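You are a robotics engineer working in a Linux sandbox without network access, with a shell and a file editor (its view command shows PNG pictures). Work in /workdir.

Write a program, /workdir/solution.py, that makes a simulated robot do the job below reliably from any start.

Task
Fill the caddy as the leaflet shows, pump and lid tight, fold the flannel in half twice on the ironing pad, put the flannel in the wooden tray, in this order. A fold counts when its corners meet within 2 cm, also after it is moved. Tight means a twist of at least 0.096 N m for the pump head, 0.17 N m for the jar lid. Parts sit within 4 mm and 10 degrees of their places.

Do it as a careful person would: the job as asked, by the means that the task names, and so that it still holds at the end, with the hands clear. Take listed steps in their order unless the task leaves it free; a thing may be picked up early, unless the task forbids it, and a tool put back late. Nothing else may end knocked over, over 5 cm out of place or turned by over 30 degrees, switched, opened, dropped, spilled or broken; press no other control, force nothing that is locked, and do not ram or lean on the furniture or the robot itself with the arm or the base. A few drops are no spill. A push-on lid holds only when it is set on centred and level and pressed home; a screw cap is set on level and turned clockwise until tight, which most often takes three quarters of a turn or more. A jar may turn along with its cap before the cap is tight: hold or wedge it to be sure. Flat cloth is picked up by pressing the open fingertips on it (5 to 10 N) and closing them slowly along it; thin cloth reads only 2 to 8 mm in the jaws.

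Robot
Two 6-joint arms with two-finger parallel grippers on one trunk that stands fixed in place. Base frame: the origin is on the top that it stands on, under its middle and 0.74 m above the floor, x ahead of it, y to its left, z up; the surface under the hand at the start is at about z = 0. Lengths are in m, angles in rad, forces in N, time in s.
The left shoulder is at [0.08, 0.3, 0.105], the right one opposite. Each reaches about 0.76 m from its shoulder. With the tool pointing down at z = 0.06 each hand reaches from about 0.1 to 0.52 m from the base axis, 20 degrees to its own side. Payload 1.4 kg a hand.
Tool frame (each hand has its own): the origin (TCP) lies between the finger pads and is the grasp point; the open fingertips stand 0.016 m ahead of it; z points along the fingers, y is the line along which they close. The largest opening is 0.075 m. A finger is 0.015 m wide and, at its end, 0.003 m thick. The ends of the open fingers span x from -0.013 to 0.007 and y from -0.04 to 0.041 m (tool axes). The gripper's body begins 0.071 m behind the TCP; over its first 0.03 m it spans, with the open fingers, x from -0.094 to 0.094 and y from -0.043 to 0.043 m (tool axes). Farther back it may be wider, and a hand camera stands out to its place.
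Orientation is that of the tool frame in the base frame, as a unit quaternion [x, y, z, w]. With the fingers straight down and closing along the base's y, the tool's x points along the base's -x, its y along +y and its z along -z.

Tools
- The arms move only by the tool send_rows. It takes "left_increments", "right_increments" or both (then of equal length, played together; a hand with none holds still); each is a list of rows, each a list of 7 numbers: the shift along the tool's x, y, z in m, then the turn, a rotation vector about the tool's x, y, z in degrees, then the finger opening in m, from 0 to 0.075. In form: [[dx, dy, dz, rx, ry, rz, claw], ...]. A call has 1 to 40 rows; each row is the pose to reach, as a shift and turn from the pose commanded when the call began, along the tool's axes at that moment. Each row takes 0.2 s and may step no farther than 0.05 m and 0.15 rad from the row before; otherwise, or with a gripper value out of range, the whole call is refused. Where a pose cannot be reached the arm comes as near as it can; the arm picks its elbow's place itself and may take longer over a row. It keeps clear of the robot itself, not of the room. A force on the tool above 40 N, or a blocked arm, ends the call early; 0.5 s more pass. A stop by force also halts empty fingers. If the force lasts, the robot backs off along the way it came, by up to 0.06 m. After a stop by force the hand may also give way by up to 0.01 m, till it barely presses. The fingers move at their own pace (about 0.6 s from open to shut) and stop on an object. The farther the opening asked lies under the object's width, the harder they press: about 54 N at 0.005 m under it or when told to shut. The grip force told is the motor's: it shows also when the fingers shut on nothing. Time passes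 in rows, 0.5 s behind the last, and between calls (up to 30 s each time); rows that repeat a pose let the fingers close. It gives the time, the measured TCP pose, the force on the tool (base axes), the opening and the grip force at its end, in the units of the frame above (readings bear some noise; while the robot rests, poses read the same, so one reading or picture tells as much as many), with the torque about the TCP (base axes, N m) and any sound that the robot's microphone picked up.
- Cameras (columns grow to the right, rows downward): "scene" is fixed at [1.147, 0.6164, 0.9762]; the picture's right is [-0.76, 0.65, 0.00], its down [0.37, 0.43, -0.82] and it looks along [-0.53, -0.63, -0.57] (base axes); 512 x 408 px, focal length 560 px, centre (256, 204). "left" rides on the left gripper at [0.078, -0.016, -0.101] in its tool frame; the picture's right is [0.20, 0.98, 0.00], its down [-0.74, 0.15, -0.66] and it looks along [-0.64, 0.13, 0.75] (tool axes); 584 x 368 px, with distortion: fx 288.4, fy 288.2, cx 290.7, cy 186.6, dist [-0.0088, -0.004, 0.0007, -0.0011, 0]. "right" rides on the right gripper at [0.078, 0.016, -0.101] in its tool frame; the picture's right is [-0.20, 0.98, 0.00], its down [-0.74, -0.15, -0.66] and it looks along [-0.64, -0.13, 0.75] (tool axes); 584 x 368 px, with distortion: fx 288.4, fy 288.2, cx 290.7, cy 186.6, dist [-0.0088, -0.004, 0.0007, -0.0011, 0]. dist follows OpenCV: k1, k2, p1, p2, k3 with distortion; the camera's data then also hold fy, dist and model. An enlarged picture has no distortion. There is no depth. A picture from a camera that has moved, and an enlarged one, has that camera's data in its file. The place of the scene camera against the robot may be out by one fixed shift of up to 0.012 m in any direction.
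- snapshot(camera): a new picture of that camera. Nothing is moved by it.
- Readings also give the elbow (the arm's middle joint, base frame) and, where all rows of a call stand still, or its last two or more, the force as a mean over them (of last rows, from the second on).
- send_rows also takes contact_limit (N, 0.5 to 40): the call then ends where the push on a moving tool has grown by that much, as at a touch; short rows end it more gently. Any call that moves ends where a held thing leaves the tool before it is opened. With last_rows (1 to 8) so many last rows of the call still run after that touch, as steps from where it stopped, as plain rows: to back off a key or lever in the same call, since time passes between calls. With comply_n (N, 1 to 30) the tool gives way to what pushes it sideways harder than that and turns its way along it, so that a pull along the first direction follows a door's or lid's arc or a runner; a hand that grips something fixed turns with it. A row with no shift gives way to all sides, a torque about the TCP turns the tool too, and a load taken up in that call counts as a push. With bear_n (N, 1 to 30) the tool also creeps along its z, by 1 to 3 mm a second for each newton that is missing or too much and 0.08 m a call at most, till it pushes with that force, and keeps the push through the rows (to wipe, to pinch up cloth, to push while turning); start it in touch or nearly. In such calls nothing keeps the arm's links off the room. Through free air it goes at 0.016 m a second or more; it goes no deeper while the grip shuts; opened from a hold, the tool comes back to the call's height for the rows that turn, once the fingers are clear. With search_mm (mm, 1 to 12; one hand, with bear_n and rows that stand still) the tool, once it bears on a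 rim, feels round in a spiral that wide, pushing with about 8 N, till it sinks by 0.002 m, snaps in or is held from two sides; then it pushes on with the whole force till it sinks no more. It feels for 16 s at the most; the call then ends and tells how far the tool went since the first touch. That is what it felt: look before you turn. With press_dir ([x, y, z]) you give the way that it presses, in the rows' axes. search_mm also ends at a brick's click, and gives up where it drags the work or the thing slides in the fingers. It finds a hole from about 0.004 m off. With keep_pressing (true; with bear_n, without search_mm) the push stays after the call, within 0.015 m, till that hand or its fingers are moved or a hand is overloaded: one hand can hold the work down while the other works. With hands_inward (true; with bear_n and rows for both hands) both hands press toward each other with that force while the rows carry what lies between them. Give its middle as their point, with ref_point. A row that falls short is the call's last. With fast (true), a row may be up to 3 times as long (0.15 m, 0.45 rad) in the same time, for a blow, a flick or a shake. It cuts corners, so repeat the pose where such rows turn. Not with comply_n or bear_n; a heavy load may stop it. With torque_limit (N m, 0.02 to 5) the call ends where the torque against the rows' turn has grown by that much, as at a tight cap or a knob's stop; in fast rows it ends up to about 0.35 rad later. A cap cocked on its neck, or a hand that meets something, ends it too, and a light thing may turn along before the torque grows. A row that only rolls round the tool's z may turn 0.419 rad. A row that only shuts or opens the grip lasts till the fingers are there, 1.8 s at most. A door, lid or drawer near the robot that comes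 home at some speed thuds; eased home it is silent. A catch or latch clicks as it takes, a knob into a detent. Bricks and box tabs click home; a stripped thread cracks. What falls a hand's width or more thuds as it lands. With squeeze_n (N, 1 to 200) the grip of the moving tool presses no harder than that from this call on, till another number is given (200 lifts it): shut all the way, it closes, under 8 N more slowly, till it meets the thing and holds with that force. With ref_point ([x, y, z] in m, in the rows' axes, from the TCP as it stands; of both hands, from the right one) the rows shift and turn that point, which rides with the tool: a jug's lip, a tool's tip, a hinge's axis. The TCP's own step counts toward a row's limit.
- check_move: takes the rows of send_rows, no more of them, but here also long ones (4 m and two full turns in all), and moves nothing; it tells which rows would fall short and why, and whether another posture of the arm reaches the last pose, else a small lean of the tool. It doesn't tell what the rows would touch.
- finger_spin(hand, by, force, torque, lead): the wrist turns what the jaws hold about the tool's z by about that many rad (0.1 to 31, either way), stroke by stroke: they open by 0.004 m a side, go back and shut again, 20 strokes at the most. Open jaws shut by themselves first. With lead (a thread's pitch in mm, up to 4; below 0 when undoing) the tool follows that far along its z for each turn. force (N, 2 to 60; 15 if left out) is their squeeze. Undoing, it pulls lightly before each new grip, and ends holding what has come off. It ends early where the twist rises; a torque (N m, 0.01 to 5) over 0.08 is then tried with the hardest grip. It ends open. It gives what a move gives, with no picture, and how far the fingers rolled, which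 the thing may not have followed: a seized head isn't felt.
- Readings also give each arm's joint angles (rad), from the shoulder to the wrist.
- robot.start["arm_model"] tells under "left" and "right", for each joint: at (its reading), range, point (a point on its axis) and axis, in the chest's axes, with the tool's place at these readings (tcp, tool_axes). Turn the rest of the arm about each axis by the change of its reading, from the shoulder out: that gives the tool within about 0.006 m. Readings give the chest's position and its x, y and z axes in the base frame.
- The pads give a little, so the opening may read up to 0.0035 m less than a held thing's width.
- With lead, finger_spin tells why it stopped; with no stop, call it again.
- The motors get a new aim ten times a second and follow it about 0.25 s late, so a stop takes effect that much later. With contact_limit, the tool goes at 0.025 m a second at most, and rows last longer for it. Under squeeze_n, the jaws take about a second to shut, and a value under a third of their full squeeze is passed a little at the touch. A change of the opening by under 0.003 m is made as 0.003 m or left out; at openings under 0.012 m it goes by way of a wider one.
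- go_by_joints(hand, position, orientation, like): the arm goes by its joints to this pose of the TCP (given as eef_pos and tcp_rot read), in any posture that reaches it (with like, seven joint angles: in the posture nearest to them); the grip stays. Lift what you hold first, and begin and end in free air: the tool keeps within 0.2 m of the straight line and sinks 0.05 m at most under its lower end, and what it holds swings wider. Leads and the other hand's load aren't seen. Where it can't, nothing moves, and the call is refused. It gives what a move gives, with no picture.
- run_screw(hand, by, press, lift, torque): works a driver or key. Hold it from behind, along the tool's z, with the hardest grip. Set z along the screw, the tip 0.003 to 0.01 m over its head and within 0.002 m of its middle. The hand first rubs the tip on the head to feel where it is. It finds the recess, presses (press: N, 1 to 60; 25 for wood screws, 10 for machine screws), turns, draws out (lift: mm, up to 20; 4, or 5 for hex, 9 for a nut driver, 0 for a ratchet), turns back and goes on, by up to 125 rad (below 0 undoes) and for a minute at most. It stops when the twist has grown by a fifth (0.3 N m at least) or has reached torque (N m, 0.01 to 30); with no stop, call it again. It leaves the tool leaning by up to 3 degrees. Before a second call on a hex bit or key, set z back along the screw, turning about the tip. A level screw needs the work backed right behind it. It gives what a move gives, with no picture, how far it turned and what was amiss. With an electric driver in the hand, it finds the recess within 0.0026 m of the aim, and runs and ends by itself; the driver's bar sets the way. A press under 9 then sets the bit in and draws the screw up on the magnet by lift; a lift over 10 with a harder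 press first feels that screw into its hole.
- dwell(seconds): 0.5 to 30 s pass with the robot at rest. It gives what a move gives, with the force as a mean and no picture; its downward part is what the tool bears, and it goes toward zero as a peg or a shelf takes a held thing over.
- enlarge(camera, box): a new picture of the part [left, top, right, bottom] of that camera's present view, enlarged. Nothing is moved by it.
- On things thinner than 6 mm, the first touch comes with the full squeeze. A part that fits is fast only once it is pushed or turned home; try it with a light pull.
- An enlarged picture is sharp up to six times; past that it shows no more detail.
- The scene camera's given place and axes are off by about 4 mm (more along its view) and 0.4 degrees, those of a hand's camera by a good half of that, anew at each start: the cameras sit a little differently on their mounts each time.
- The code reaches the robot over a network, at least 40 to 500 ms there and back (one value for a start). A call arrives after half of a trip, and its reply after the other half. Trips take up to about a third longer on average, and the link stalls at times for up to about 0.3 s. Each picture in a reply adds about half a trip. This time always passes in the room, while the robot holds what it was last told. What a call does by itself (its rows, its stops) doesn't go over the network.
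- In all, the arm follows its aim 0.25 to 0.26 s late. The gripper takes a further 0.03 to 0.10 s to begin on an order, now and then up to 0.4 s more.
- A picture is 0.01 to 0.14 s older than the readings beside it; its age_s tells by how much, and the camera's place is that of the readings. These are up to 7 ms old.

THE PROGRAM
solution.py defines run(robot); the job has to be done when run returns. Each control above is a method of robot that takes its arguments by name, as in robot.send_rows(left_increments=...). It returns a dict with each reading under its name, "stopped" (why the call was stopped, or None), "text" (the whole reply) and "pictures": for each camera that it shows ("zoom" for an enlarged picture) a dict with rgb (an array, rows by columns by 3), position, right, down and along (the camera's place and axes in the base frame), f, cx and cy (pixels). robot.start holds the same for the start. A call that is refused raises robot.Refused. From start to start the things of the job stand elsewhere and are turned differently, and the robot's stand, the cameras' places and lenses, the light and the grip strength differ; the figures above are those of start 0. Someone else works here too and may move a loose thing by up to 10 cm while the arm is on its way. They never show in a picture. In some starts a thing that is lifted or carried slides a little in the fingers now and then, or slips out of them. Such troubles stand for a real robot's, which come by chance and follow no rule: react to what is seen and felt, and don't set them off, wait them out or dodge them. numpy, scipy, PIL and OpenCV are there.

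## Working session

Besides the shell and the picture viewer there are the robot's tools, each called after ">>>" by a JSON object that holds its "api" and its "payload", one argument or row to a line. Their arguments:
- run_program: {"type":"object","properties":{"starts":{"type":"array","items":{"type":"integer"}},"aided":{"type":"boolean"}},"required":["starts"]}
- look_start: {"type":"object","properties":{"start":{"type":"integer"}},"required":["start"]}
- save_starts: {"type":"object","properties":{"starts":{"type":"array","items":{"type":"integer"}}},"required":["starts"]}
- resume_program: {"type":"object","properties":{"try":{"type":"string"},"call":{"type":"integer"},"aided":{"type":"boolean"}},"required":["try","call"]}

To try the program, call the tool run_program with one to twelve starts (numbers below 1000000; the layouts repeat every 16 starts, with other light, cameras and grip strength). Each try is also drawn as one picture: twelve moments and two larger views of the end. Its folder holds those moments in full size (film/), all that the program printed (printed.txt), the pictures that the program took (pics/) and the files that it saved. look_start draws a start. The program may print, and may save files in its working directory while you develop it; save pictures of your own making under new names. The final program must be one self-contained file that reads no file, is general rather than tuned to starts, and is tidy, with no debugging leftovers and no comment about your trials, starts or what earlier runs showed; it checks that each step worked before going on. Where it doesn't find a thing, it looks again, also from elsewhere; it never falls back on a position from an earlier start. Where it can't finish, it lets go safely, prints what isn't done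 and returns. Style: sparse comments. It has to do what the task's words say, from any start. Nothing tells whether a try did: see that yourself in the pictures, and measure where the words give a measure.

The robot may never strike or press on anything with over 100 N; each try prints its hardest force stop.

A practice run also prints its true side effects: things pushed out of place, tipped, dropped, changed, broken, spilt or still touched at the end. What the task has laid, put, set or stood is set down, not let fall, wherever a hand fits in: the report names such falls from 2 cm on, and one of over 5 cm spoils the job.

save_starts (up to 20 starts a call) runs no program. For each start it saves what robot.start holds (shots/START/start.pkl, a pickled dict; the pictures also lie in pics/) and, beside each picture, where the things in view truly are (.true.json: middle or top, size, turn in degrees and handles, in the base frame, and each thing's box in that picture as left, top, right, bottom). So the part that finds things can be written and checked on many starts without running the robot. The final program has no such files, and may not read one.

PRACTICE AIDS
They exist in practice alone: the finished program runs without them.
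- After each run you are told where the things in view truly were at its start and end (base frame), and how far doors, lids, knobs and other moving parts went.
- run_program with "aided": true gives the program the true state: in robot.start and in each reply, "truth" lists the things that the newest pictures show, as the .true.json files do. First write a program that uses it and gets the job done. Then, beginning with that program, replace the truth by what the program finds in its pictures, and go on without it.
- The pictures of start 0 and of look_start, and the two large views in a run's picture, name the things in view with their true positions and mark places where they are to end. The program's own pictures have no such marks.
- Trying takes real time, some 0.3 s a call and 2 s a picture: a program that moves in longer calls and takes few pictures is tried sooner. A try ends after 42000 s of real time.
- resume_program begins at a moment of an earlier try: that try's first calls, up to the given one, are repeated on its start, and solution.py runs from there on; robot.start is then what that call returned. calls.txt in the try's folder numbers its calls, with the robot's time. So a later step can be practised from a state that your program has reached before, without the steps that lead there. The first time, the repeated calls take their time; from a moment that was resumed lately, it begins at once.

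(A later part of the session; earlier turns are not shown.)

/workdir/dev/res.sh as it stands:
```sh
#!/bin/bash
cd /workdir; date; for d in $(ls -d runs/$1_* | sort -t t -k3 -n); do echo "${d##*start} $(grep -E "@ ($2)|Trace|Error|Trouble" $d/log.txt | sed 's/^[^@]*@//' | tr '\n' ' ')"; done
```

>>> {"api": "run_program", "payload": {
  "starts": [33,36,37,38,39,40,41,42,43,44,46,47],
  "aided": true
}}

```text
start 33: the program ran to its end; ended at 159 s after 96 calls; force stops 0; side effects: none; picture: runs/028_start33/film.png
truly, at the start (base frame, m): dispenser bottle middle [0.283, -0.778, 0.049], turned 113.0 degrees; hand cream jar middle [0.275, -0.604, 0.021], turned 82.0 degrees; tealight holder middle [0.37, -0.695, 0.017], turned 90.0 degrees; red tealight middle [0.434, -0.636, 0.008], turned 73.0 degrees; amber glass shade middle [0.367, -0.556, 0.028], turned 75.0 degrees; soap dish middle [0.455, -0.785, 0.008], turned 179.0 degrees; slatted soap rest middle [0.285, -0.522, 0.008], turned 90.0 degrees; honey soap middle [0.448, -0.557, 0.011], turned -158.0 degrees; pump head middle [0.301, -0.697, 0.051], turned 98.0 degrees; jar lid middle [0.382, -0.774, 0.007], turned 91.0 degrees; flannel middle [0.297, -0.3, 0.025], its own corners [[0.462, -0.425, 0.026], [0.424, -0.146, 0.027], [0.142, -0.18, 0.025], [0.181, -0.459, 0.025]], 100% lying open; ironing pad top [0.299, -0.301, 0.022], turned 95.0 degrees; wooden tray top [0.23, 0.028, 0.005], turned 89.0 degrees; bamboo caddy middle [0.18, -0.665, 0.009], turned 90.0 degrees; caddy leaflet middle [-0.06, -0.607, 0.133], turned 81.0 degrees; pump block middle [0.295, -0.698, 0.027], turned 98.0 degrees
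truly, at the end (base frame, m): dispenser bottle middle [0.283, -0.778, 0.049], turned 113.0 degrees; hand cream jar middle [0.275, -0.604, 0.021], turned 82.0 degrees; tealight holder middle [0.37, -0.695, 0.017], turned 90.0 degrees; red tealight middle [0.434, -0.636, 0.008], turned 73.0 degrees; amber glass shade middle [0.367, -0.556, 0.028], turned 75.0 degrees; soap dish middle [0.455, -0.785, 0.008], turned 179.0 degrees; slatted soap rest middle [0.285, -0.522, 0.008], turned 90.0 degrees; honey soap middle [0.448, -0.557, 0.011], turned -158.0 degrees; pump head middle [0.301, -0.697, 0.051], turned 98.0 degrees; jar lid middle [0.382, -0.774, 0.007], turned 91.0 degrees; flannel middle [0.21, 0.038, 0.021], its own corners [[0.154, -0.019, 0.008], [0.157, -0.036, 0.017], [0.18, -0.033, 0.013], [0.152, 0.0, 0.02]], 28% lying open; ironing pad top [0.299, -0.301, 0.022], turned 95.0 degrees; wooden tray top [0.23, 0.028, 0.005], turned 89.0 degrees; ironing pad middle [0.299, -0.301, 0.011], turned 95.0 degrees; wooden tray middle [0.23, 0.028, 0.015], turned 89.0 degrees; bamboo caddy middle [0.18, -0.665, 0.009], turned 90.0 degrees

start 36: the program ran to its end; ended at 171 s after 96 calls; force stops 0; side effects: none; picture: runs/028_start36/film.png
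truly, at the start (base frame, m): dispenser bottle middle [0.33, -0.739, 0.049], turned 98.0 degrees; hand cream jar middle [0.321, -0.55, 0.021], turned 84.0 degrees; tealight holder middle [0.414, -0.646, 0.017], turned 94.0 degrees; red tealight middle [0.411, -0.562, 0.008], turned 96.0 degrees; amber glass shade middle [0.42, -0.48, 0.028], turned 79.0 degrees; soap dish middle [0.501, -0.695, 0.008], turned 161.0 degrees; slatted soap rest middle [0.335, -0.472, 0.008], turned 90.0 degrees; honey soap middle [0.505, -0.492, 0.011], turned -162.0 degrees; pump head middle [0.339, -0.631, 0.051], turned 87.0 degrees; jar lid middle [0.413, -0.769, 0.007], turned 82.0 degrees; flannel middle [0.31, -0.254, 0.025], its own corners [[0.457, -0.399, 0.026], [0.455, -0.118, 0.027], [0.172, -0.114, 0.025], [0.173, -0.396, 0.025]], 100% lying open; ironing pad top [0.311, -0.255, 0.022], turned 88.0 degrees; wooden tray top [0.363, 0.072, 0.005], turned 78.0 degrees; bamboo caddy middle [0.23, -0.615, 0.009], turned 90.0 degrees; caddy leaflet middle [0.022, -0.671, 0.133], turned 99.0 degrees; pump block middle [0.333, -0.63, 0.027], turned 87.0 degrees
truly, at the end (base frame, m): dispenser bottle middle [0.33, -0.739, 0.049], turned 98.0 degrees; hand cream jar middle [0.321, -0.55, 0.021], turned 84.0 degrees; tealight holder middle [0.414, -0.646, 0.017], turned 94.0 degrees; red tealight middle [0.411, -0.562, 0.008], turned 96.0 degrees; amber glass shade middle [0.42, -0.48, 0.028], turned 79.0 degrees; soap dish middle [0.501, -0.695, 0.008], turned 161.0 degrees; slatted soap rest middle [0.335, -0.472, 0.008], turned 90.0 degrees; honey soap middle [0.505, -0.492, 0.011], turned -162.0 degrees; pump head middle [0.339, -0.631, 0.051], turned 87.0 degrees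; jar lid middle [0.413, -0.769, 0.007], turned 82.0 degrees; flannel middle [0.346, 0.067, 0.018], its own corners [[0.268, 0.006, 0.008], [0.269, 0.003, 0.013], [0.28, 0.013, 0.03], [0.27, 0.028, 0.008]], 29% lying open; ironing pad top [0.311, -0.255, 0.022], turned 88.0 degrees; wooden tray top [0.363, 0.072, 0.005], turned 78.0 degrees; ironing pad middle [0.311, -0.255, 0.011], turned 88.0 degrees; wooden tray middle [0.363, 0.072, 0.015], turned 78.0 degrees; bamboo caddy middle [0.23, -0.615, 0.009], turned 90.0 degrees

start 37: the program ran to its end; ended at 151 s after 95 calls; force stops 0; side effects: none; picture: runs/028_start37/film.png
truly, at the start (base frame, m): dispenser bottle middle [0.344, -0.704, 0.049], turned 110.0 degrees; hand cream jar middle [0.33, -0.542, 0.021], turned 86.0 degrees; tealight holder middle [0.422, -0.648, 0.017], turned 89.0 degrees; red tealight middle [0.437, -0.567, 0.008], turned 52.0 degrees; amber glass shade middle [0.429, -0.47, 0.028], turned 73.0 degrees; soap dish middle [0.502, -0.695, 0.008], turned -170.0 degrees; slatted soap rest middle [0.338, -0.457, 0.008], turned 84.0 degrees; honey soap middle [0.513, -0.497, 0.011], turned 167.0 degrees; pump head middle [0.348, -0.619, 0.051], turned 93.0 degrees; jar lid middle [0.423, -0.746, 0.007], turned 97.0 degrees; flannel middle [0.309, -0.246, 0.025], its own corners [[0.465, -0.381, 0.026], [0.446, -0.101, 0.027], [0.162, -0.115, 0.025], [0.181, -0.396, 0.025]], 100% lying open; ironing pad top [0.31, -0.247, 0.022], turned 91.0 degrees; wooden tray top [0.295, 0.084, 0.005], turned 77.0 degrees; bamboo caddy middle [0.23, -0.615, 0.009], turned 90.0 degrees; pump block middle [0.342, -0.619, 0.027], turned 93.0 degrees; caddy leaflet middle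 [0.002, -0.656, 0.133], turned 100.0 degrees
truly, at the end (base frame, m): dispenser bottle middle [0.344, -0.704, 0.049], turned 110.0 degrees; hand cream jar middle [0.33, -0.542, 0.021], turned 86.0 degrees; tealight holder middle [0.422, -0.648, 0.017], turned 89.0 degrees; red tealight middle [0.437, -0.567, 0.008], turned 52.0 degrees; amber glass shade middle [0.429, -0.47, 0.028], turned 73.0 degrees; soap dish middle [0.502, -0.695, 0.008], turned -170.0 degrees; slatted soap rest middle [0.338, -0.457, 0.008], turned 84.0 degrees; honey soap middle [0.513, -0.497, 0.011], turned 167.0 degrees; pump head middle [0.348, -0.619, 0.051], turned 93.0 degrees; jar lid middle [0.423, -0.746, 0.007], turned 97.0 degrees; flannel middle [0.28, 0.083, 0.019], its own corners [[0.199, 0.043, 0.009], [0.197, 0.034, 0.014], [0.213, 0.027, 0.018], [0.203, 0.058, 0.008]], 27% lying open; ironing pad top [0.31, -0.247, 0.022], turned 91.0 degrees; ironing pad middle [0.31, -0.247, 0.011], turned 91.0 degrees; wooden tray middle [0.295, 0.084, 0.015], turned 77.0 degrees; bamboo caddy middle [0.23, -0.615, 0.009], turned 90.0 degrees; pump block middle [0.342, -0.619, 0.027], turned 93.0 degrees

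start 38: the program ran to its end; ended at 201 s after 96 calls; force stops 0; side effects: wr face cloth is still touched; picture: runs/028_start38/film.png
truly, at the start (base frame, m): dispenser bottle middle [0.325, -0.703, 0.049], turned 98.0 degrees; hand cream jar middle [0.335, -0.545, 0.021], turned 90.0 degrees; tealight holder middle [0.416, -0.648, 0.017], turned 94.0 degrees; red tealight middle [0.46, -0.57, 0.008], turned 87.0 degrees; amber glass shade middle [0.431, -0.503, 0.028], turned 94.0 degrees; soap dish middle [0.505, -0.705, 0.008], turned -176.0 degrees; slatted soap rest middle [0.351, -0.48, 0.008], turned 89.0 degrees; honey soap middle [0.505, -0.487, 0.011], turned -163.0 degrees; pump head middle [0.327, -0.621, 0.051], turned 89.0 degrees; jar lid middle [0.415, -0.758, 0.007], turned 102.0 degrees; flannel middle [0.305, -0.259, 0.025], its own corners [[0.457, -0.4, 0.026], [0.447, -0.119, 0.027], [0.163, -0.124, 0.025], [0.173, -0.405, 0.025]], 100% lying open; ironing pad top [0.307, -0.261, 0.022], turned 90.0 degrees; wooden tray top [0.304, 0.09, 0.005], turned 118.0 degrees; bamboo caddy middle [0.23, -0.615, 0.009], turned 90.0 degrees; pump block middle [0.321, -0.621, 0.027], turned 89.0 degrees; caddy leaflet middle [0.065, -0.688, 0.133], turned 89.0 degrees
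truly, at the end (base frame, m): dispenser bottle middle [0.325, -0.703, 0.049], turned 98.0 degrees; hand cream jar middle [0.335, -0.545, 0.021], turned 90.0 degrees; tealight holder middle [0.416, -0.648, 0.017], turned 94.0 degrees; red tealight middle [0.46, -0.57, 0.008], turned 87.0 degrees; amber glass shade middle [0.431, -0.503, 0.028], turned 94.0 degrees; soap dish middle [0.505, -0.705, 0.008], turned -176.0 degrees; slatted soap rest middle [0.351, -0.48, 0.008], turned 89.0 degrees; honey soap middle [0.505, -0.487, 0.011], turned -163.0 degrees; pump head middle [0.327, -0.621, 0.051], turned 89.0 degrees; jar lid middle [0.415, -0.758, 0.007], turned 102.0 degrees; flannel middle [0.285, -0.283, 0.041], its own corners [[0.215, -0.31, 0.037], [0.213, -0.299, 0.066], [0.24, -0.288, 0.095], [0.226, -0.295, 0.048]], 25% lying open; ironing pad top [0.308, -0.256, 0.022], turned 89.0 degrees; wooden tray top [0.304, 0.09, 0.005], turned 118.0 degrees; ironing pad middle [0.308, -0.256, 0.011], turned 89.0 degrees; wooden tray middle [0.304, 0.09, 0.015], turned 118.0 degrees; bamboo caddy middle [0.23, -0.615, 0.009], turned 90.0 degrees
('>',n,*[I(x) for x in a[1:]]);f(self,*a);STATE['stage']=n
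                                      ~^^^^^^^^^
  File "solution.py", line 1678, in to_tray
    self.pinch(arm, grip, 0.07, v, 8, 6.5)
    ~~~~~~~~~~^^^^^^^^^^^^^^^^^^^^^^^^^^^^
  File "solution.py", line 1874, in pinch
    _pinch(self,arm,T,*a);log('@ nip',arm.name[0],I(np.array(self.axes)@(arm.tip-tips(T))),'w%.1f'%(arm.width*1000))
    ~~~~~~^^^^^^^^^^^^^^^
  File "solution.py", line 1579, in pinch
    raise Trouble('the %s hand gets no hold of the flannel' % arm.name)
<run_path>.Trouble: the right hand gets no hold of the flannel

start 39: the program ran to its end; ended at 175 s after 96 calls; force stops 0; side effects: none; picture: runs/028_start39/film.png
truly, at the start (base frame, m): dispenser bottle middle [0.333, -0.716, 0.049], turned 86.0 degrees; hand cream jar middle [0.352, -0.552, 0.021], turned 91.0 degrees; tealight holder middle [0.409, -0.647, 0.017], turned 85.0 degrees; red tealight middle [0.414, -0.581, 0.008], turned 95.0 degrees; amber glass shade middle [0.431, -0.51, 0.028], turned 100.0 degrees; soap dish middle [0.496, -0.726, 0.008], turned 179.0 degrees; slatted soap rest middle [0.351, -0.488, 0.008], turned 92.0 degrees; honey soap middle [0.514, -0.53, 0.011], turned 173.0 degrees; pump head middle [0.327, -0.627, 0.051], turned 90.0 degrees; jar lid middle [0.41, -0.717, 0.007], turned 90.0 degrees; flannel middle [0.294, -0.261, 0.025], its own corners [[0.449, -0.398, 0.026], [0.432, -0.117, 0.027], [0.149, -0.129, 0.025], [0.165, -0.41, 0.025]], 100% lying open; ironing pad top [0.295, -0.262, 0.022], turned 91.0 degrees; wooden tray top [0.348, 0.072, 0.005], turned 123.0 degrees; bamboo caddy middle [0.23, -0.615, 0.009], turned 90.0 degrees; pump block middle [0.321, -0.627, 0.027], turned 90.0 degrees; caddy leaflet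 middle [0.011, -0.652, 0.133], turned 90.0 degrees
truly, at the end (base frame, m): dispenser bottle middle [0.333, -0.716, 0.049], turned 86.0 degrees; hand cream jar middle [0.352, -0.552, 0.021], turned 91.0 degrees; tealight holder middle [0.409, -0.647, 0.017], turned 85.0 degrees; red tealight middle [0.414, -0.581, 0.008], turned 95.0 degrees; amber glass shade middle [0.431, -0.51, 0.028], turned 100.0 degrees; soap dish middle [0.496, -0.726, 0.008], turned 179.0 degrees; slatted soap rest middle [0.351, -0.488, 0.008], turned 92.0 degrees; honey soap middle [0.514, -0.53, 0.011], turned 173.0 degrees; pump head middle [0.327, -0.627, 0.051], turned 90.0 degrees; jar lid middle [0.41, -0.717, 0.007], turned 90.0 degrees; flannel middle [0.337, 0.074, 0.018], its own corners [[0.326, -0.027, 0.008], [0.329, -0.029, 0.013], [0.349, -0.016, 0.018], [0.311, 0.006, 0.008]], 29% lying open; ironing pad top [0.295, -0.261, 0.022], turned 91.0 degrees; wooden tray top [0.348, 0.072, 0.005], turned 123.0 degrees; ironing pad middle [0.295, -0.261, 0.011], turned 91.0 degrees; wooden tray middle [0.348, 0.072, 0.015], turned 123.0 degrees; bamboo caddy middle [0.23, -0.615, 0.009], turned 90.0 degrees

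start 40: the program ran to its end; ended at 140 s after 95 calls; force stops 0; side effects: none; picture: runs/028_start40/film.png
truly, at the start (base frame, m): dispenser bottle middle [0.334, -0.735, 0.049], turned 72.0 degrees; hand cream jar middle [0.324, -0.549, 0.021], turned 89.0 degrees; tealight holder middle [0.42, -0.645, 0.017], turned 90.0 degrees; red tealight middle [0.389, -0.557, 0.008], turned 92.0 degrees; amber glass shade middle [0.503, -0.478, 0.028], turned 102.0 degrees; soap dish middle [0.5, -0.672, 0.008], turned -174.0 degrees; slatted soap rest middle [0.368, -0.467, 0.008], turned 83.0 degrees; honey soap middle [0.499, -0.572, 0.011], turned 177.0 degrees; pump head middle [0.338, -0.639, 0.051], turned 97.0 degrees; jar lid middle [0.447, -0.761, 0.007], turned 76.0 degrees; flannel middle [0.331, -0.259, 0.025], its own corners [[0.482, -0.399, 0.026], [0.472, -0.118, 0.027], [0.188, -0.123, 0.025], [0.198, -0.405, 0.025]], 100% lying open; ironing pad top [0.332, -0.26, 0.022], turned 90.0 degrees; wooden tray top [0.367, 0.056, 0.005], turned 73.0 degrees; bamboo caddy middle [0.23, -0.615, 0.009], turned 90.0 degrees; caddy leaflet middle [0.011, -0.67, 0.133], turned 95.0 degrees; pump block middle [0.332, -0.639, 0.027], turned 97.0 degrees
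truly, at the end (base frame, m): dispenser bottle middle [0.334, -0.735, 0.049], turned 72.0 degrees; hand cream jar middle [0.324, -0.549, 0.021], turned 89.0 degrees; tealight holder middle [0.42, -0.645, 0.017], turned 90.0 degrees; red tealight middle [0.389, -0.557, 0.008], turned 92.0 degrees; amber glass shade middle [0.503, -0.478, 0.028], turned 102.0 degrees; soap dish middle [0.5, -0.672, 0.008], turned -174.0 degrees; slatted soap rest middle [0.368, -0.467, 0.008], turned 83.0 degrees; honey soap middle [0.499, -0.572, 0.011], turned 177.0 degrees; pump head middle [0.338, -0.639, 0.051], turned 97.0 degrees; jar lid middle [0.447, -0.761, 0.007], turned 76.0 degrees; flannel middle [0.361, 0.047, 0.019], its own corners [[0.277, 0.017, 0.014], [0.277, 0.007, 0.015], [0.293, 0.016, 0.027], [0.28, -0.002, 0.008]], 27% lying open; ironing pad top [0.332, -0.26, 0.022], turned 90.0 degrees; wooden tray top [0.367, 0.056, 0.005], turned 73.0 degrees; ironing pad middle [0.332, -0.26, 0.011], turned 90.0 degrees; wooden tray middle [0.367, 0.056, 0.015], turned 73.0 degrees; bamboo caddy middle [0.23, -0.615, 0.009], turned 90.0 degrees

start 41: the program ran to its end; ended at 174 s after 95 calls; force stops 0; side effects: none; picture: runs/028_start41/film.png
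truly, at the start (base frame, m): dispenser bottle middle [0.281, -0.802, 0.049], turned 83.0 degrees; hand cream jar middle [0.271, -0.609, 0.021], turned 88.0 degrees; tealight holder middle [0.365, -0.698, 0.017], turned 89.0 degrees; red tealight middle [0.369, -0.622, 0.008], turned 78.0 degrees; amber glass shade middle [0.383, -0.537, 0.028], turned 81.0 degrees; soap dish middle [0.45, -0.766, 0.008], turned 173.0 degrees; slatted soap rest middle [0.281, -0.537, 0.008], turned 84.0 degrees; honey soap middle [0.441, -0.649, 0.011], turned 157.0 degrees; pump head middle [0.292, -0.682, 0.051], turned 92.0 degrees; jar lid middle [0.369, -0.805, 0.007], turned 70.0 degrees; flannel middle [0.312, -0.304, 0.025], its own corners [[0.474, -0.432, 0.026], [0.442, -0.153, 0.027], [0.159, -0.181, 0.025], [0.191, -0.46, 0.025]], 100% lying open; ironing pad top [0.313, -0.305, 0.022], turned 94.0 degrees; wooden tray top [0.19, 0.039, 0.005], turned 94.0 degrees; bamboo caddy middle [0.18, -0.665, 0.009], turned 90.0 degrees; caddy leaflet middle [-0.083, -0.624, 0.133], turned 91.0 degrees; pump block middle [0.285, -0.682, 0.027], turned 92.0 degrees
truly, at the end (base frame, m): dispenser bottle middle [0.281, -0.802, 0.049], turned 83.0 degrees; hand cream jar middle [0.271, -0.609, 0.021], turned 88.0 degrees; tealight holder middle [0.365, -0.698, 0.017], turned 89.0 degrees; red tealight middle [0.369, -0.622, 0.008], turned 78.0 degrees; amber glass shade middle [0.383, -0.537, 0.028], turned 81.0 degrees; soap dish middle [0.45, -0.766, 0.008], turned 173.0 degrees; slatted soap rest middle [0.281, -0.537, 0.008], turned 84.0 degrees; honey soap middle [0.441, -0.649, 0.011], turned 157.0 degrees; pump head middle [0.292, -0.682, 0.051], turned 92.0 degrees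; jar lid middle [0.369, -0.805, 0.007], turned 70.0 degrees; flannel middle [0.181, 0.043, 0.019], its own corners [[0.123, -0.04, 0.008], [0.123, -0.043, 0.013], [0.148, -0.043, 0.016], [0.119, 0.009, 0.008]], 29% lying open; ironing pad top [0.313, -0.305, 0.022], turned 94.0 degrees; wooden tray top [0.19, 0.039, 0.005], turned 94.0 degrees; ironing pad middle [0.313, -0.305, 0.011], turned 94.0 degrees; wooden tray middle [0.19, 0.039, 0.015], turned 94.0 degrees; bamboo caddy middle [0.18, -0.665, 0.009], turned 90.0 degrees

start 42: the program ran to its end; ended at 164 s after 95 calls; force stops 0; side effects: none; picture: runs/028_start42/film.png
truly, at the start (base frame, m): dispenser bottle middle [0.279, -0.804, 0.049], turned 103.0 degrees; hand cream jar middle [0.3, -0.628, 0.021], turned 100.0 degrees; tealight holder middle [0.37, -0.695, 0.017], turned 90.0 degrees; red tealight middle [0.432, -0.601, 0.008], turned 97.0 degrees; amber glass shade middle [0.373, -0.519, 0.028], turned 116.0 degrees; soap dish middle [0.449, -0.786, 0.008], turned -176.0 degrees; slatted soap rest middle [0.285, -0.504, 0.008], turned 93.0 degrees; honey soap middle [0.456, -0.527, 0.011], turned -179.0 degrees; pump head middle [0.29, -0.717, 0.051], turned 106.0 degrees; jar lid middle [0.376, -0.803, 0.007], turned 87.0 degrees; flannel middle [0.322, -0.287, 0.025], its own corners [[0.473, -0.428, 0.026], [0.463, -0.147, 0.027], [0.179, -0.151, 0.025], [0.189, -0.433, 0.025]], 100% lying open; ironing pad top [0.323, -0.288, 0.022], turned 90.0 degrees; wooden tray top [0.339, 0.036, 0.005], turned 94.0 degrees; bamboo caddy middle [0.18, -0.665, 0.009], turned 90.0 degrees; caddy leaflet middle [-0.031, -0.724, 0.133], turned 90.0 degrees; pump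 block middle [0.284, -0.718, 0.027], turned 106.0 degrees
truly, at the end (base frame, m): dispenser bottle middle [0.279, -0.804, 0.049], turned 103.0 degrees; hand cream jar middle [0.3, -0.628, 0.021], turned 100.0 degrees; tealight holder middle [0.37, -0.695, 0.017], turned 90.0 degrees; red tealight middle [0.432, -0.601, 0.008], turned 97.0 degrees; amber glass shade middle [0.373, -0.519, 0.028], turned 116.0 degrees; soap dish middle [0.449, -0.786, 0.008], turned -176.0 degrees; slatted soap rest middle [0.285, -0.504, 0.008], turned 93.0 degrees; honey soap middle [0.456, -0.527, 0.011], turned -179.0 degrees; pump head middle [0.29, -0.717, 0.051], turned 106.0 degrees; jar lid middle [0.376, -0.803, 0.007], turned 87.0 degrees; flannel middle [0.329, 0.037, 0.018], its own corners [[0.273, -0.039, 0.008], [0.275, -0.048, 0.009], [0.296, -0.042, 0.025], [0.271, -0.018, 0.008]], 28% lying open; ironing pad top [0.323, -0.288, 0.022], turned 89.0 degrees; wooden tray top [0.339, 0.036, 0.005], turned 94.0 degrees; ironing pad middle [0.323, -0.288, 0.011], turned 89.0 degrees; wooden tray middle [0.339, 0.036, 0.015], turned 94.0 degrees; bamboo caddy middle [0.18, -0.665, 0.009], turned 90.0 degrees

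start 43: the program ran to its end; ended at 141 s after 94 calls; force stops 0; side effects: none; picture: runs/028_start43/film.png
truly, at the start (base frame, m): dispenser bottle middle [0.325, -0.72, 0.049], turned 103.0 degrees; hand cream jar middle [0.332, -0.559, 0.021], turned 92.0 degrees; tealight holder middle [0.42, -0.645, 0.017], turned 90.0 degrees; red tealight middle [0.42, -0.585, 0.008], turned 90.0 degrees; amber glass shade middle [0.428, -0.519, 0.028], turned 86.0 degrees; soap dish middle [0.499, -0.674, 0.008], turned 168.0 degrees; slatted soap rest middle [0.342, -0.484, 0.008], turned 73.0 degrees; honey soap middle [0.509, -0.532, 0.011], turned 176.0 degrees; pump head middle [0.33, -0.64, 0.051], turned 94.0 degrees; jar lid middle [0.413, -0.727, 0.007], turned 91.0 degrees; flannel middle [0.331, -0.239, 0.025], its own corners [[0.479, -0.384, 0.026], [0.476, -0.102, 0.027], [0.192, -0.101, 0.025], [0.195, -0.382, 0.025]], 100% lying open; ironing pad top [0.332, -0.241, 0.022], turned 88.0 degrees; wooden tray top [0.266, 0.085, 0.005], turned 79.0 degrees; bamboo caddy middle [0.23, -0.615, 0.009], turned 90.0 degrees; caddy leaflet middle [0.048, -0.641, 0.133], turned 92.0 degrees; pump block middle [0.324, -0.641, 0.027], turned 94.0 degrees
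truly, at the end (base frame, m): dispenser bottle middle [0.325, -0.72, 0.049], turned 103.0 degrees; hand cream jar middle [0.332, -0.559, 0.021], turned 92.0 degrees; tealight holder middle [0.42, -0.645, 0.017], turned 90.0 degrees; red tealight middle [0.42, -0.585, 0.008], turned 90.0 degrees; amber glass shade middle [0.428, -0.519, 0.028], turned 86.0 degrees; soap dish middle [0.499, -0.674, 0.008], turned 168.0 degrees; slatted soap rest middle [0.342, -0.484, 0.008], turned 73.0 degrees; honey soap middle [0.509, -0.532, 0.011], turned 176.0 degrees; pump head middle [0.33, -0.64, 0.051], turned 94.0 degrees; jar lid middle [0.413, -0.727, 0.007], turned 91.0 degrees; flannel middle [0.258, 0.082, 0.018], its own corners [[0.172, 0.042, 0.008], [0.173, 0.039, 0.014], [0.195, 0.026, 0.016], [0.181, 0.063, 0.008]], 28% lying open; ironing pad top [0.332, -0.241, 0.022], turned 88.0 degrees; wooden tray top [0.266, 0.085, 0.005], turned 79.0 degrees; ironing pad middle [0.332, -0.241, 0.011], turned 88.0 degrees; wooden tray middle [0.266, 0.085, 0.015], turned 79.0 degrees; bamboo caddy middle [0.23, -0.615, 0.009], turned 90.0 degrees

start 44: the program ran to its end; ended at 152 s after 93 calls; force stops 0; side effects: none; picture: runs/028_start44/film.png
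truly, at the start (base frame, m): dispenser bottle middle [0.296, -0.75, 0.049], turned 95.0 degrees; hand cream jar middle [0.277, -0.589, 0.021], turned 87.0 degrees; tealight holder middle [0.37, -0.695, 0.017], turned 90.0 degrees; red tealight middle [0.465, -0.555, 0.008], turned 90.0 degrees; amber glass shade middle [0.394, -0.552, 0.028], turned 97.0 degrees; soap dish middle [0.447, -0.75, 0.008], turned -168.0 degrees; slatted soap rest middle [0.285, -0.522, 0.008], turned 90.0 degrees; honey soap middle [0.45, -0.641, 0.011], turned 178.0 degrees; pump head middle [0.285, -0.668, 0.051], turned 82.0 degrees; jar lid middle [0.341, -0.822, 0.007], turned 100.0 degrees; flannel middle [0.309, -0.305, 0.025], its own corners [[0.464, -0.442, 0.026], [0.446, -0.161, 0.027], [0.163, -0.174, 0.025], [0.181, -0.455, 0.025]], 100% lying open; ironing pad top [0.31, -0.306, 0.022], turned 91.0 degrees; wooden tray top [0.226, 0.045, 0.005], turned 119.0 degrees; caddy leaflet middle [-0.034, -0.693, 0.133], turned 90.0 degrees; bamboo caddy middle [0.18, -0.665, 0.009], turned 90.0 degrees; pump block middle [0.279, -0.667, 0.027], turned 82.0 degrees
truly, at the end (base frame, m): dispenser bottle middle [0.296, -0.75, 0.049], turned 95.0 degrees; hand cream jar middle [0.277, -0.589, 0.021], turned 87.0 degrees; tealight holder middle [0.37, -0.695, 0.017], turned 90.0 degrees; red tealight middle [0.465, -0.555, 0.008], turned 90.0 degrees; amber glass shade middle [0.394, -0.552, 0.028], turned 97.0 degrees; soap dish middle [0.447, -0.75, 0.008], turned -168.0 degrees; slatted soap rest middle [0.285, -0.522, 0.008], turned 90.0 degrees; honey soap middle [0.45, -0.641, 0.011], turned 178.0 degrees; pump head middle [0.285, -0.668, 0.051], turned 82.0 degrees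; jar lid middle [0.341, -0.822, 0.007], turned 100.0 degrees; flannel middle [0.207, 0.042, 0.019], its own corners [[0.198, -0.046, 0.008], [0.191, -0.047, 0.012], [0.213, -0.041, 0.028], [0.178, -0.034, 0.01]], 29% lying open; ironing pad top [0.31, -0.306, 0.022], turned 91.0 degrees; wooden tray top [0.226, 0.045, 0.005], turned 119.0 degrees; ironing pad middle [0.31, -0.306, 0.011], turned 91.0 degrees; wooden tray middle [0.226, 0.045, 0.015], turned 119.0 degrees; pump block middle [0.279, -0.667, 0.027], turned 82.0 degrees

start 46: the program ran to its end; ended at 173 s after 94 calls; force stops 0; side effects: none; picture: runs/028_start46/film.png
truly, at the start (base frame, m): dispenser bottle middle [0.34, -0.752, 0.049], turned 106.0 degrees; hand cream jar middle [0.338, -0.577, 0.021], turned 111.0 degrees; tealight holder middle [0.423, -0.645, 0.017], turned 91.0 degrees; red tealight middle [0.419, -0.579, 0.008], turned 81.0 degrees; amber glass shade middle [0.466, -0.486, 0.028], turned 71.0 degrees; soap dish middle [0.498, -0.698, 0.008], turned 174.0 degrees; slatted soap rest middle [0.347, -0.487, 0.008], turned 115.0 degrees; honey soap middle [0.495, -0.581, 0.011], turned -172.0 degrees; pump head middle [0.347, -0.679, 0.051], turned 88.0 degrees; jar lid middle [0.422, -0.748, 0.007], turned 93.0 degrees; flannel middle [0.329, -0.242, 0.025], its own corners [[0.487, -0.376, 0.026], [0.465, -0.096, 0.027], [0.181, -0.113, 0.025], [0.203, -0.394, 0.025]], 100% lying open; ironing pad top [0.331, -0.243, 0.022], turned 92.0 degrees; wooden tray top [0.28, 0.1, 0.005], turned 70.0 degrees; bamboo caddy middle [0.23, -0.615, 0.009], turned 90.0 degrees; pump block middle [0.34, -0.679, 0.027], turned 88.0 degrees; caddy leaflet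 middle [-0.006, -0.641, 0.133], turned 83.0 degrees
truly, at the end (base frame, m): dispenser bottle middle [0.34, -0.752, 0.049], turned 106.0 degrees; hand cream jar middle [0.338, -0.577, 0.021], turned 111.0 degrees; tealight holder middle [0.423, -0.645, 0.017], turned 91.0 degrees; red tealight middle [0.419, -0.579, 0.008], turned 81.0 degrees; amber glass shade middle [0.466, -0.486, 0.028], turned 71.0 degrees; soap dish middle [0.498, -0.698, 0.008], turned 174.0 degrees; slatted soap rest middle [0.347, -0.487, 0.008], turned 115.0 degrees; honey soap middle [0.495, -0.581, 0.011], turned -172.0 degrees; pump head middle [0.347, -0.679, 0.051], turned 88.0 degrees; jar lid middle [0.422, -0.748, 0.007], turned 93.0 degrees; flannel middle [0.261, 0.104, 0.018], its own corners [[0.172, 0.049, 0.008], [0.181, 0.052, 0.016], [0.205, 0.043, 0.032], [0.18, 0.077, 0.008]], 29% lying open; ironing pad top [0.331, -0.243, 0.022], turned 92.0 degrees; wooden tray top [0.28, 0.1, 0.005], turned 70.0 degrees; ironing pad middle [0.331, -0.243, 0.011], turned 92.0 degrees; wooden tray middle [0.28, 0.1, 0.015], turned 70.0 degrees; bamboo caddy middle [0.23, -0.615, 0.009], turned 90.0 degrees

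start 47: the program ran to its end; ended at 155 s after 95 calls; force stops 0; side effects: none; picture: runs/028_start47/film.png
truly, at the start (base frame, m): dispenser bottle middle [0.281, -0.749, 0.049], turned 91.0 degrees; hand cream jar middle [0.273, -0.589, 0.021], turned 89.0 degrees; tealight holder middle [0.364, -0.697, 0.017], turned 86.0 degrees; red tealight middle [0.387, -0.636, 0.008], turned 89.0 degrees; amber glass shade middle [0.378, -0.568, 0.028], turned 98.0 degrees; soap dish middle [0.459, -0.74, 0.008], turned 177.0 degrees; slatted soap rest middle [0.284, -0.525, 0.008], turned 90.0 degrees; honey soap middle [0.449, -0.634, 0.011], turned -171.0 degrees; pump head middle [0.29, -0.666, 0.051], turned 91.0 degrees; jar lid middle [0.372, -0.81, 0.007], turned 58.0 degrees; flannel middle [0.299, -0.311, 0.025], its own corners [[0.455, -0.446, 0.026], [0.435, -0.166, 0.027], [0.152, -0.18, 0.025], [0.171, -0.461, 0.025]], 100% lying open; ironing pad top [0.3, -0.312, 0.022], turned 92.0 degrees; wooden tray top [0.211, 0.019, 0.005], turned 111.0 degrees; caddy leaflet middle [0.008, -0.746, 0.133], turned 91.0 degrees; bamboo caddy middle [0.18, -0.665, 0.009], turned 90.0 degrees; pump block middle [0.283, -0.666, 0.027], turned 91.0 degrees
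truly, at the end (base frame, m): dispenser bottle middle [0.281, -0.749, 0.049], turned 91.0 degrees; hand cream jar middle [0.273, -0.589, 0.021], turned 89.0 degrees; tealight holder middle [0.364, -0.697, 0.017], turned 86.0 degrees; red tealight middle [0.387, -0.636, 0.008], turned 89.0 degrees; amber glass shade middle [0.378, -0.568, 0.028], turned 98.0 degrees; soap dish middle [0.459, -0.74, 0.008], turned 177.0 degrees; slatted soap rest middle [0.284, -0.525, 0.008], turned 90.0 degrees; honey soap middle [0.449, -0.634, 0.011], turned -171.0 degrees; pump head middle [0.29, -0.666, 0.051], turned 91.0 degrees; jar lid middle [0.372, -0.81, 0.007], turned 58.0 degrees; flannel middle [0.198, 0.011, 0.019], its own corners [[0.178, -0.088, 0.008], [0.179, -0.084, 0.014], [0.2, -0.073, 0.03], [0.152, -0.061, 0.008]], 30% lying open; ironing pad top [0.3, -0.312, 0.022], turned 92.0 degrees; wooden tray top [0.211, 0.019, 0.005], turned 111.0 degrees; ironing pad middle [0.3, -0.312, 0.011], turned 92.0 degrees; wooden tray middle [0.211, 0.019, 0.015], turned 111.0 degrees; pump block middle [0.283, -0.666, 0.027], turned 91.0 degrees
```

```bash
cd /workdir; dev/res.sh 028 'V|F1|SEC|TO_|nip|DONE'
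```

```text
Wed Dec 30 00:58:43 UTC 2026
33  V 22 1  nip l [-14,-27] w4.0  nip r [-20,-1] w4.3  F1 [[-11,30],[17,46]]  nip r [2,-26] w7.6  SEC [[-6,18],[-6,-6],[-8,-3],[20,-8]] **37**  nip r [0,21] w14.4  TO_ [[-9,22],[-7,3],[-4,-14],[19,-11]] **43**  DONE 
36  V 12 1  nip l [-16,-25] w4.9  nip r [-19,0] w4.2  F1 [[0,14],[14,29]]  nip r [3,-29] w13.4  SEC [[-3,10],[-4,-3],[-2,-7],[9,0]] **17**  nip r [4,32] w12.7  TO_ [[-5,15],[-2,-7],[-1,-10],[8,2]] **25**  DONE 
37  V 22 1  nip l [-15,-24] w5.0  nip r [-21,1] w4.3  F1 [[-7,24],[16,43]]  nip r [2,-29] w7.7  SEC [[-6,19],[-4,-2],[-6,-4],[16,-13]] **38**  nip r [-2,28] w18.2  TO_ [[-4,17],[-4,2],[-4,-8],[13,-11]] **33**  DONE 
38  V 12 1.25  nip l [-17,-26] w4.3  nip r [-18,0] w4.3  F1 [[-3,20],[12,34]]  nip r [4,-31] w6.2  SEC [[-5,17],[-4,-2],[-2,-9],[12,-6]] **28** [96 201] Traceback (most recent call last):  DONE')  nip',arm.name[0],I(np.array(self.axes)@(arm.tip-tips(T))),'w%.1f'%(arm.width*1000))     raise Trouble('the %s hand gets no hold of the flannel' % arm.name) <run_path>.Trouble: the right hand gets no hold of the flannel 
39  V 22 1.25  nip l [-17,-26] w5.2  nip r [-19,1] w4.1  F1 [[-6,30],[21,52]]  nip r [3,-35] w7.4  SEC [[-8,24],[-9,0],[-5,-8],[21,-17]] **50**  nip r [0,29] w10.8  TO_ [[-3,29],[-8,-7],[-7,-11],[17,-11]] **44**  DONE 
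40  V 12 1  nip l [-15,-28] w5.3  nip r [-18,0] w4.4  F1 [[-3,19],[22,39]]  nip r [4,-25] w8.7  SEC [[0,-2],[-6,-2],[-8,-4],[13,7]] **24**  nip r [2,33] w15.4  TO_ [[2,-12],[-7,6],[-4,-4],[9,9]] **22**  DONE 
41  V 22 1  nip l [-15,-30] w4.2  nip r [-18,-1] w4.2  F1 [[-3,27],[24,44]]  nip r [1,-31] w8.1  SEC [[-7,24],[-8,-1],[-5,-8],[19,-15]] **47**  nip r [-1,30] w10.8  TO_ [[-6,39],[-6,-10],[-6,-13],[19,-15]] **60**  DONE 
42  V 12 1.25  nip l [-14,-29] w5.0  nip r [-19,-1] w4.5  F1 [[-3,19],[18,36]]  nip r [4,-32] w6.7  SEC [[-4,17],[-4,-2],[-7,-9],[15,-6]] **30**  nip r [-3,32] w11.2  TO_ [[-7,19],[-6,-2],[-4,-11],[17,-6]] **35**  DONE 
43  V 22 1.25  nip l [-16,-28] w5.2  nip r [-18,0] w4.3  F1 [[-2,25],[19,49]]  nip r [1,-32] w7.0  SEC [[-7,22],[-9,-1],[-5,-7],[20,-14]] **45**  nip r [-3,30] w15.7  TO_ [[-3,20],[-8,-2],[-7,-5],[17,-14]] **40**  DONE 
44  V 12 1  nip l [-16,-31] w4.1  nip r [-17,-1] w4.1  F1 [[-6,18],[18,48]]  nip r [8,-34] w7.5  SEC [[-2,12],[2,-8],[-11,1],[11,-5]] **23**  nip r [2,31] w14.6  TO_ [[-11,15],[1,-5],[-6,-2],[16,-8]] **36**  DONE 
46  V 12 1.25  nip l [-16,-27] w5.2  nip r [-18,1] w4.2  F1 [[-5,20],[17,36]]  nip r [9,-34] w6.8  SEC [[-12,14],[-10,-8],[-1,-3],[23,-4]] **39**  nip r [4,35] w12.7  TO_ [[-12,19],[-10,-10],[-2,-4],[23,-4]] **42**  DONE 
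47  V 22 1.25  nip l [-15,-29] w5.1  nip r [-20,0] w4.3  F1 [[-6,25],[24,47]]  nip r [2,-32] w8.6  SEC [[-9,14],[-10,-6],[-4,-3],[23,-5]] **37**  nip r [3,28] w12.1  TO_ [[-18,24],[-4,-11],[-1,-8],[22,-5]] **49**  DONE 
```

```bash
cd /workdir; cat dev/g3.py; python dev/g3.py 028 0.9 36,40,42,44 laid,first_fold,second_fold,to_tray
```

```text
import cv2,numpy as np,sys,re,glob
def picfile(d,call):
    c=[int(l.split()[0]) for l in open(d+'calls.txt') if l.split()[-1] in('enlarge','snapshot')]
    return [f for f in sorted(glob.glob(d+'pics/*.png')) if '/000_' not in f][c.index(call)]
if __name__=='__main__':
  run,sc,starts,tags=sys.argv[1],float(sys.argv[2]),eval(sys.argv[3]+','),sys.argv[4].split(',')
  rows=[]
  for s in starts:
    d='/workdir/runs/%s_start%d/'%(run,s);L=open(d+'log.txt').read();row=[]
    for t in tags:
        t,_,k=t.partition(':');m=re.findall(r'\[(\d+) \d+\] # %s '%t,L)
        im=cv2.imread(picfile(d,int(m[int(k or 0)]))) if len(m)>int(k or 0) else np.zeros((408,512,3),np.uint8)
        im=cv2.resize((255*(im/255.)**.8).astype(np.uint8),(512,408));cv2.putText(im,'%d %s'%(s,t),(3,16),0,.6,(0,0,255),1);row.append(im)
    rows.append(np.hstack(row))
  cv2.imwrite('/workdir/dev/v.png',cv2.resize(np.vstack(rows),None,fx=sc,fy=sc,interpolation=cv2.INTER_AREA))
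```

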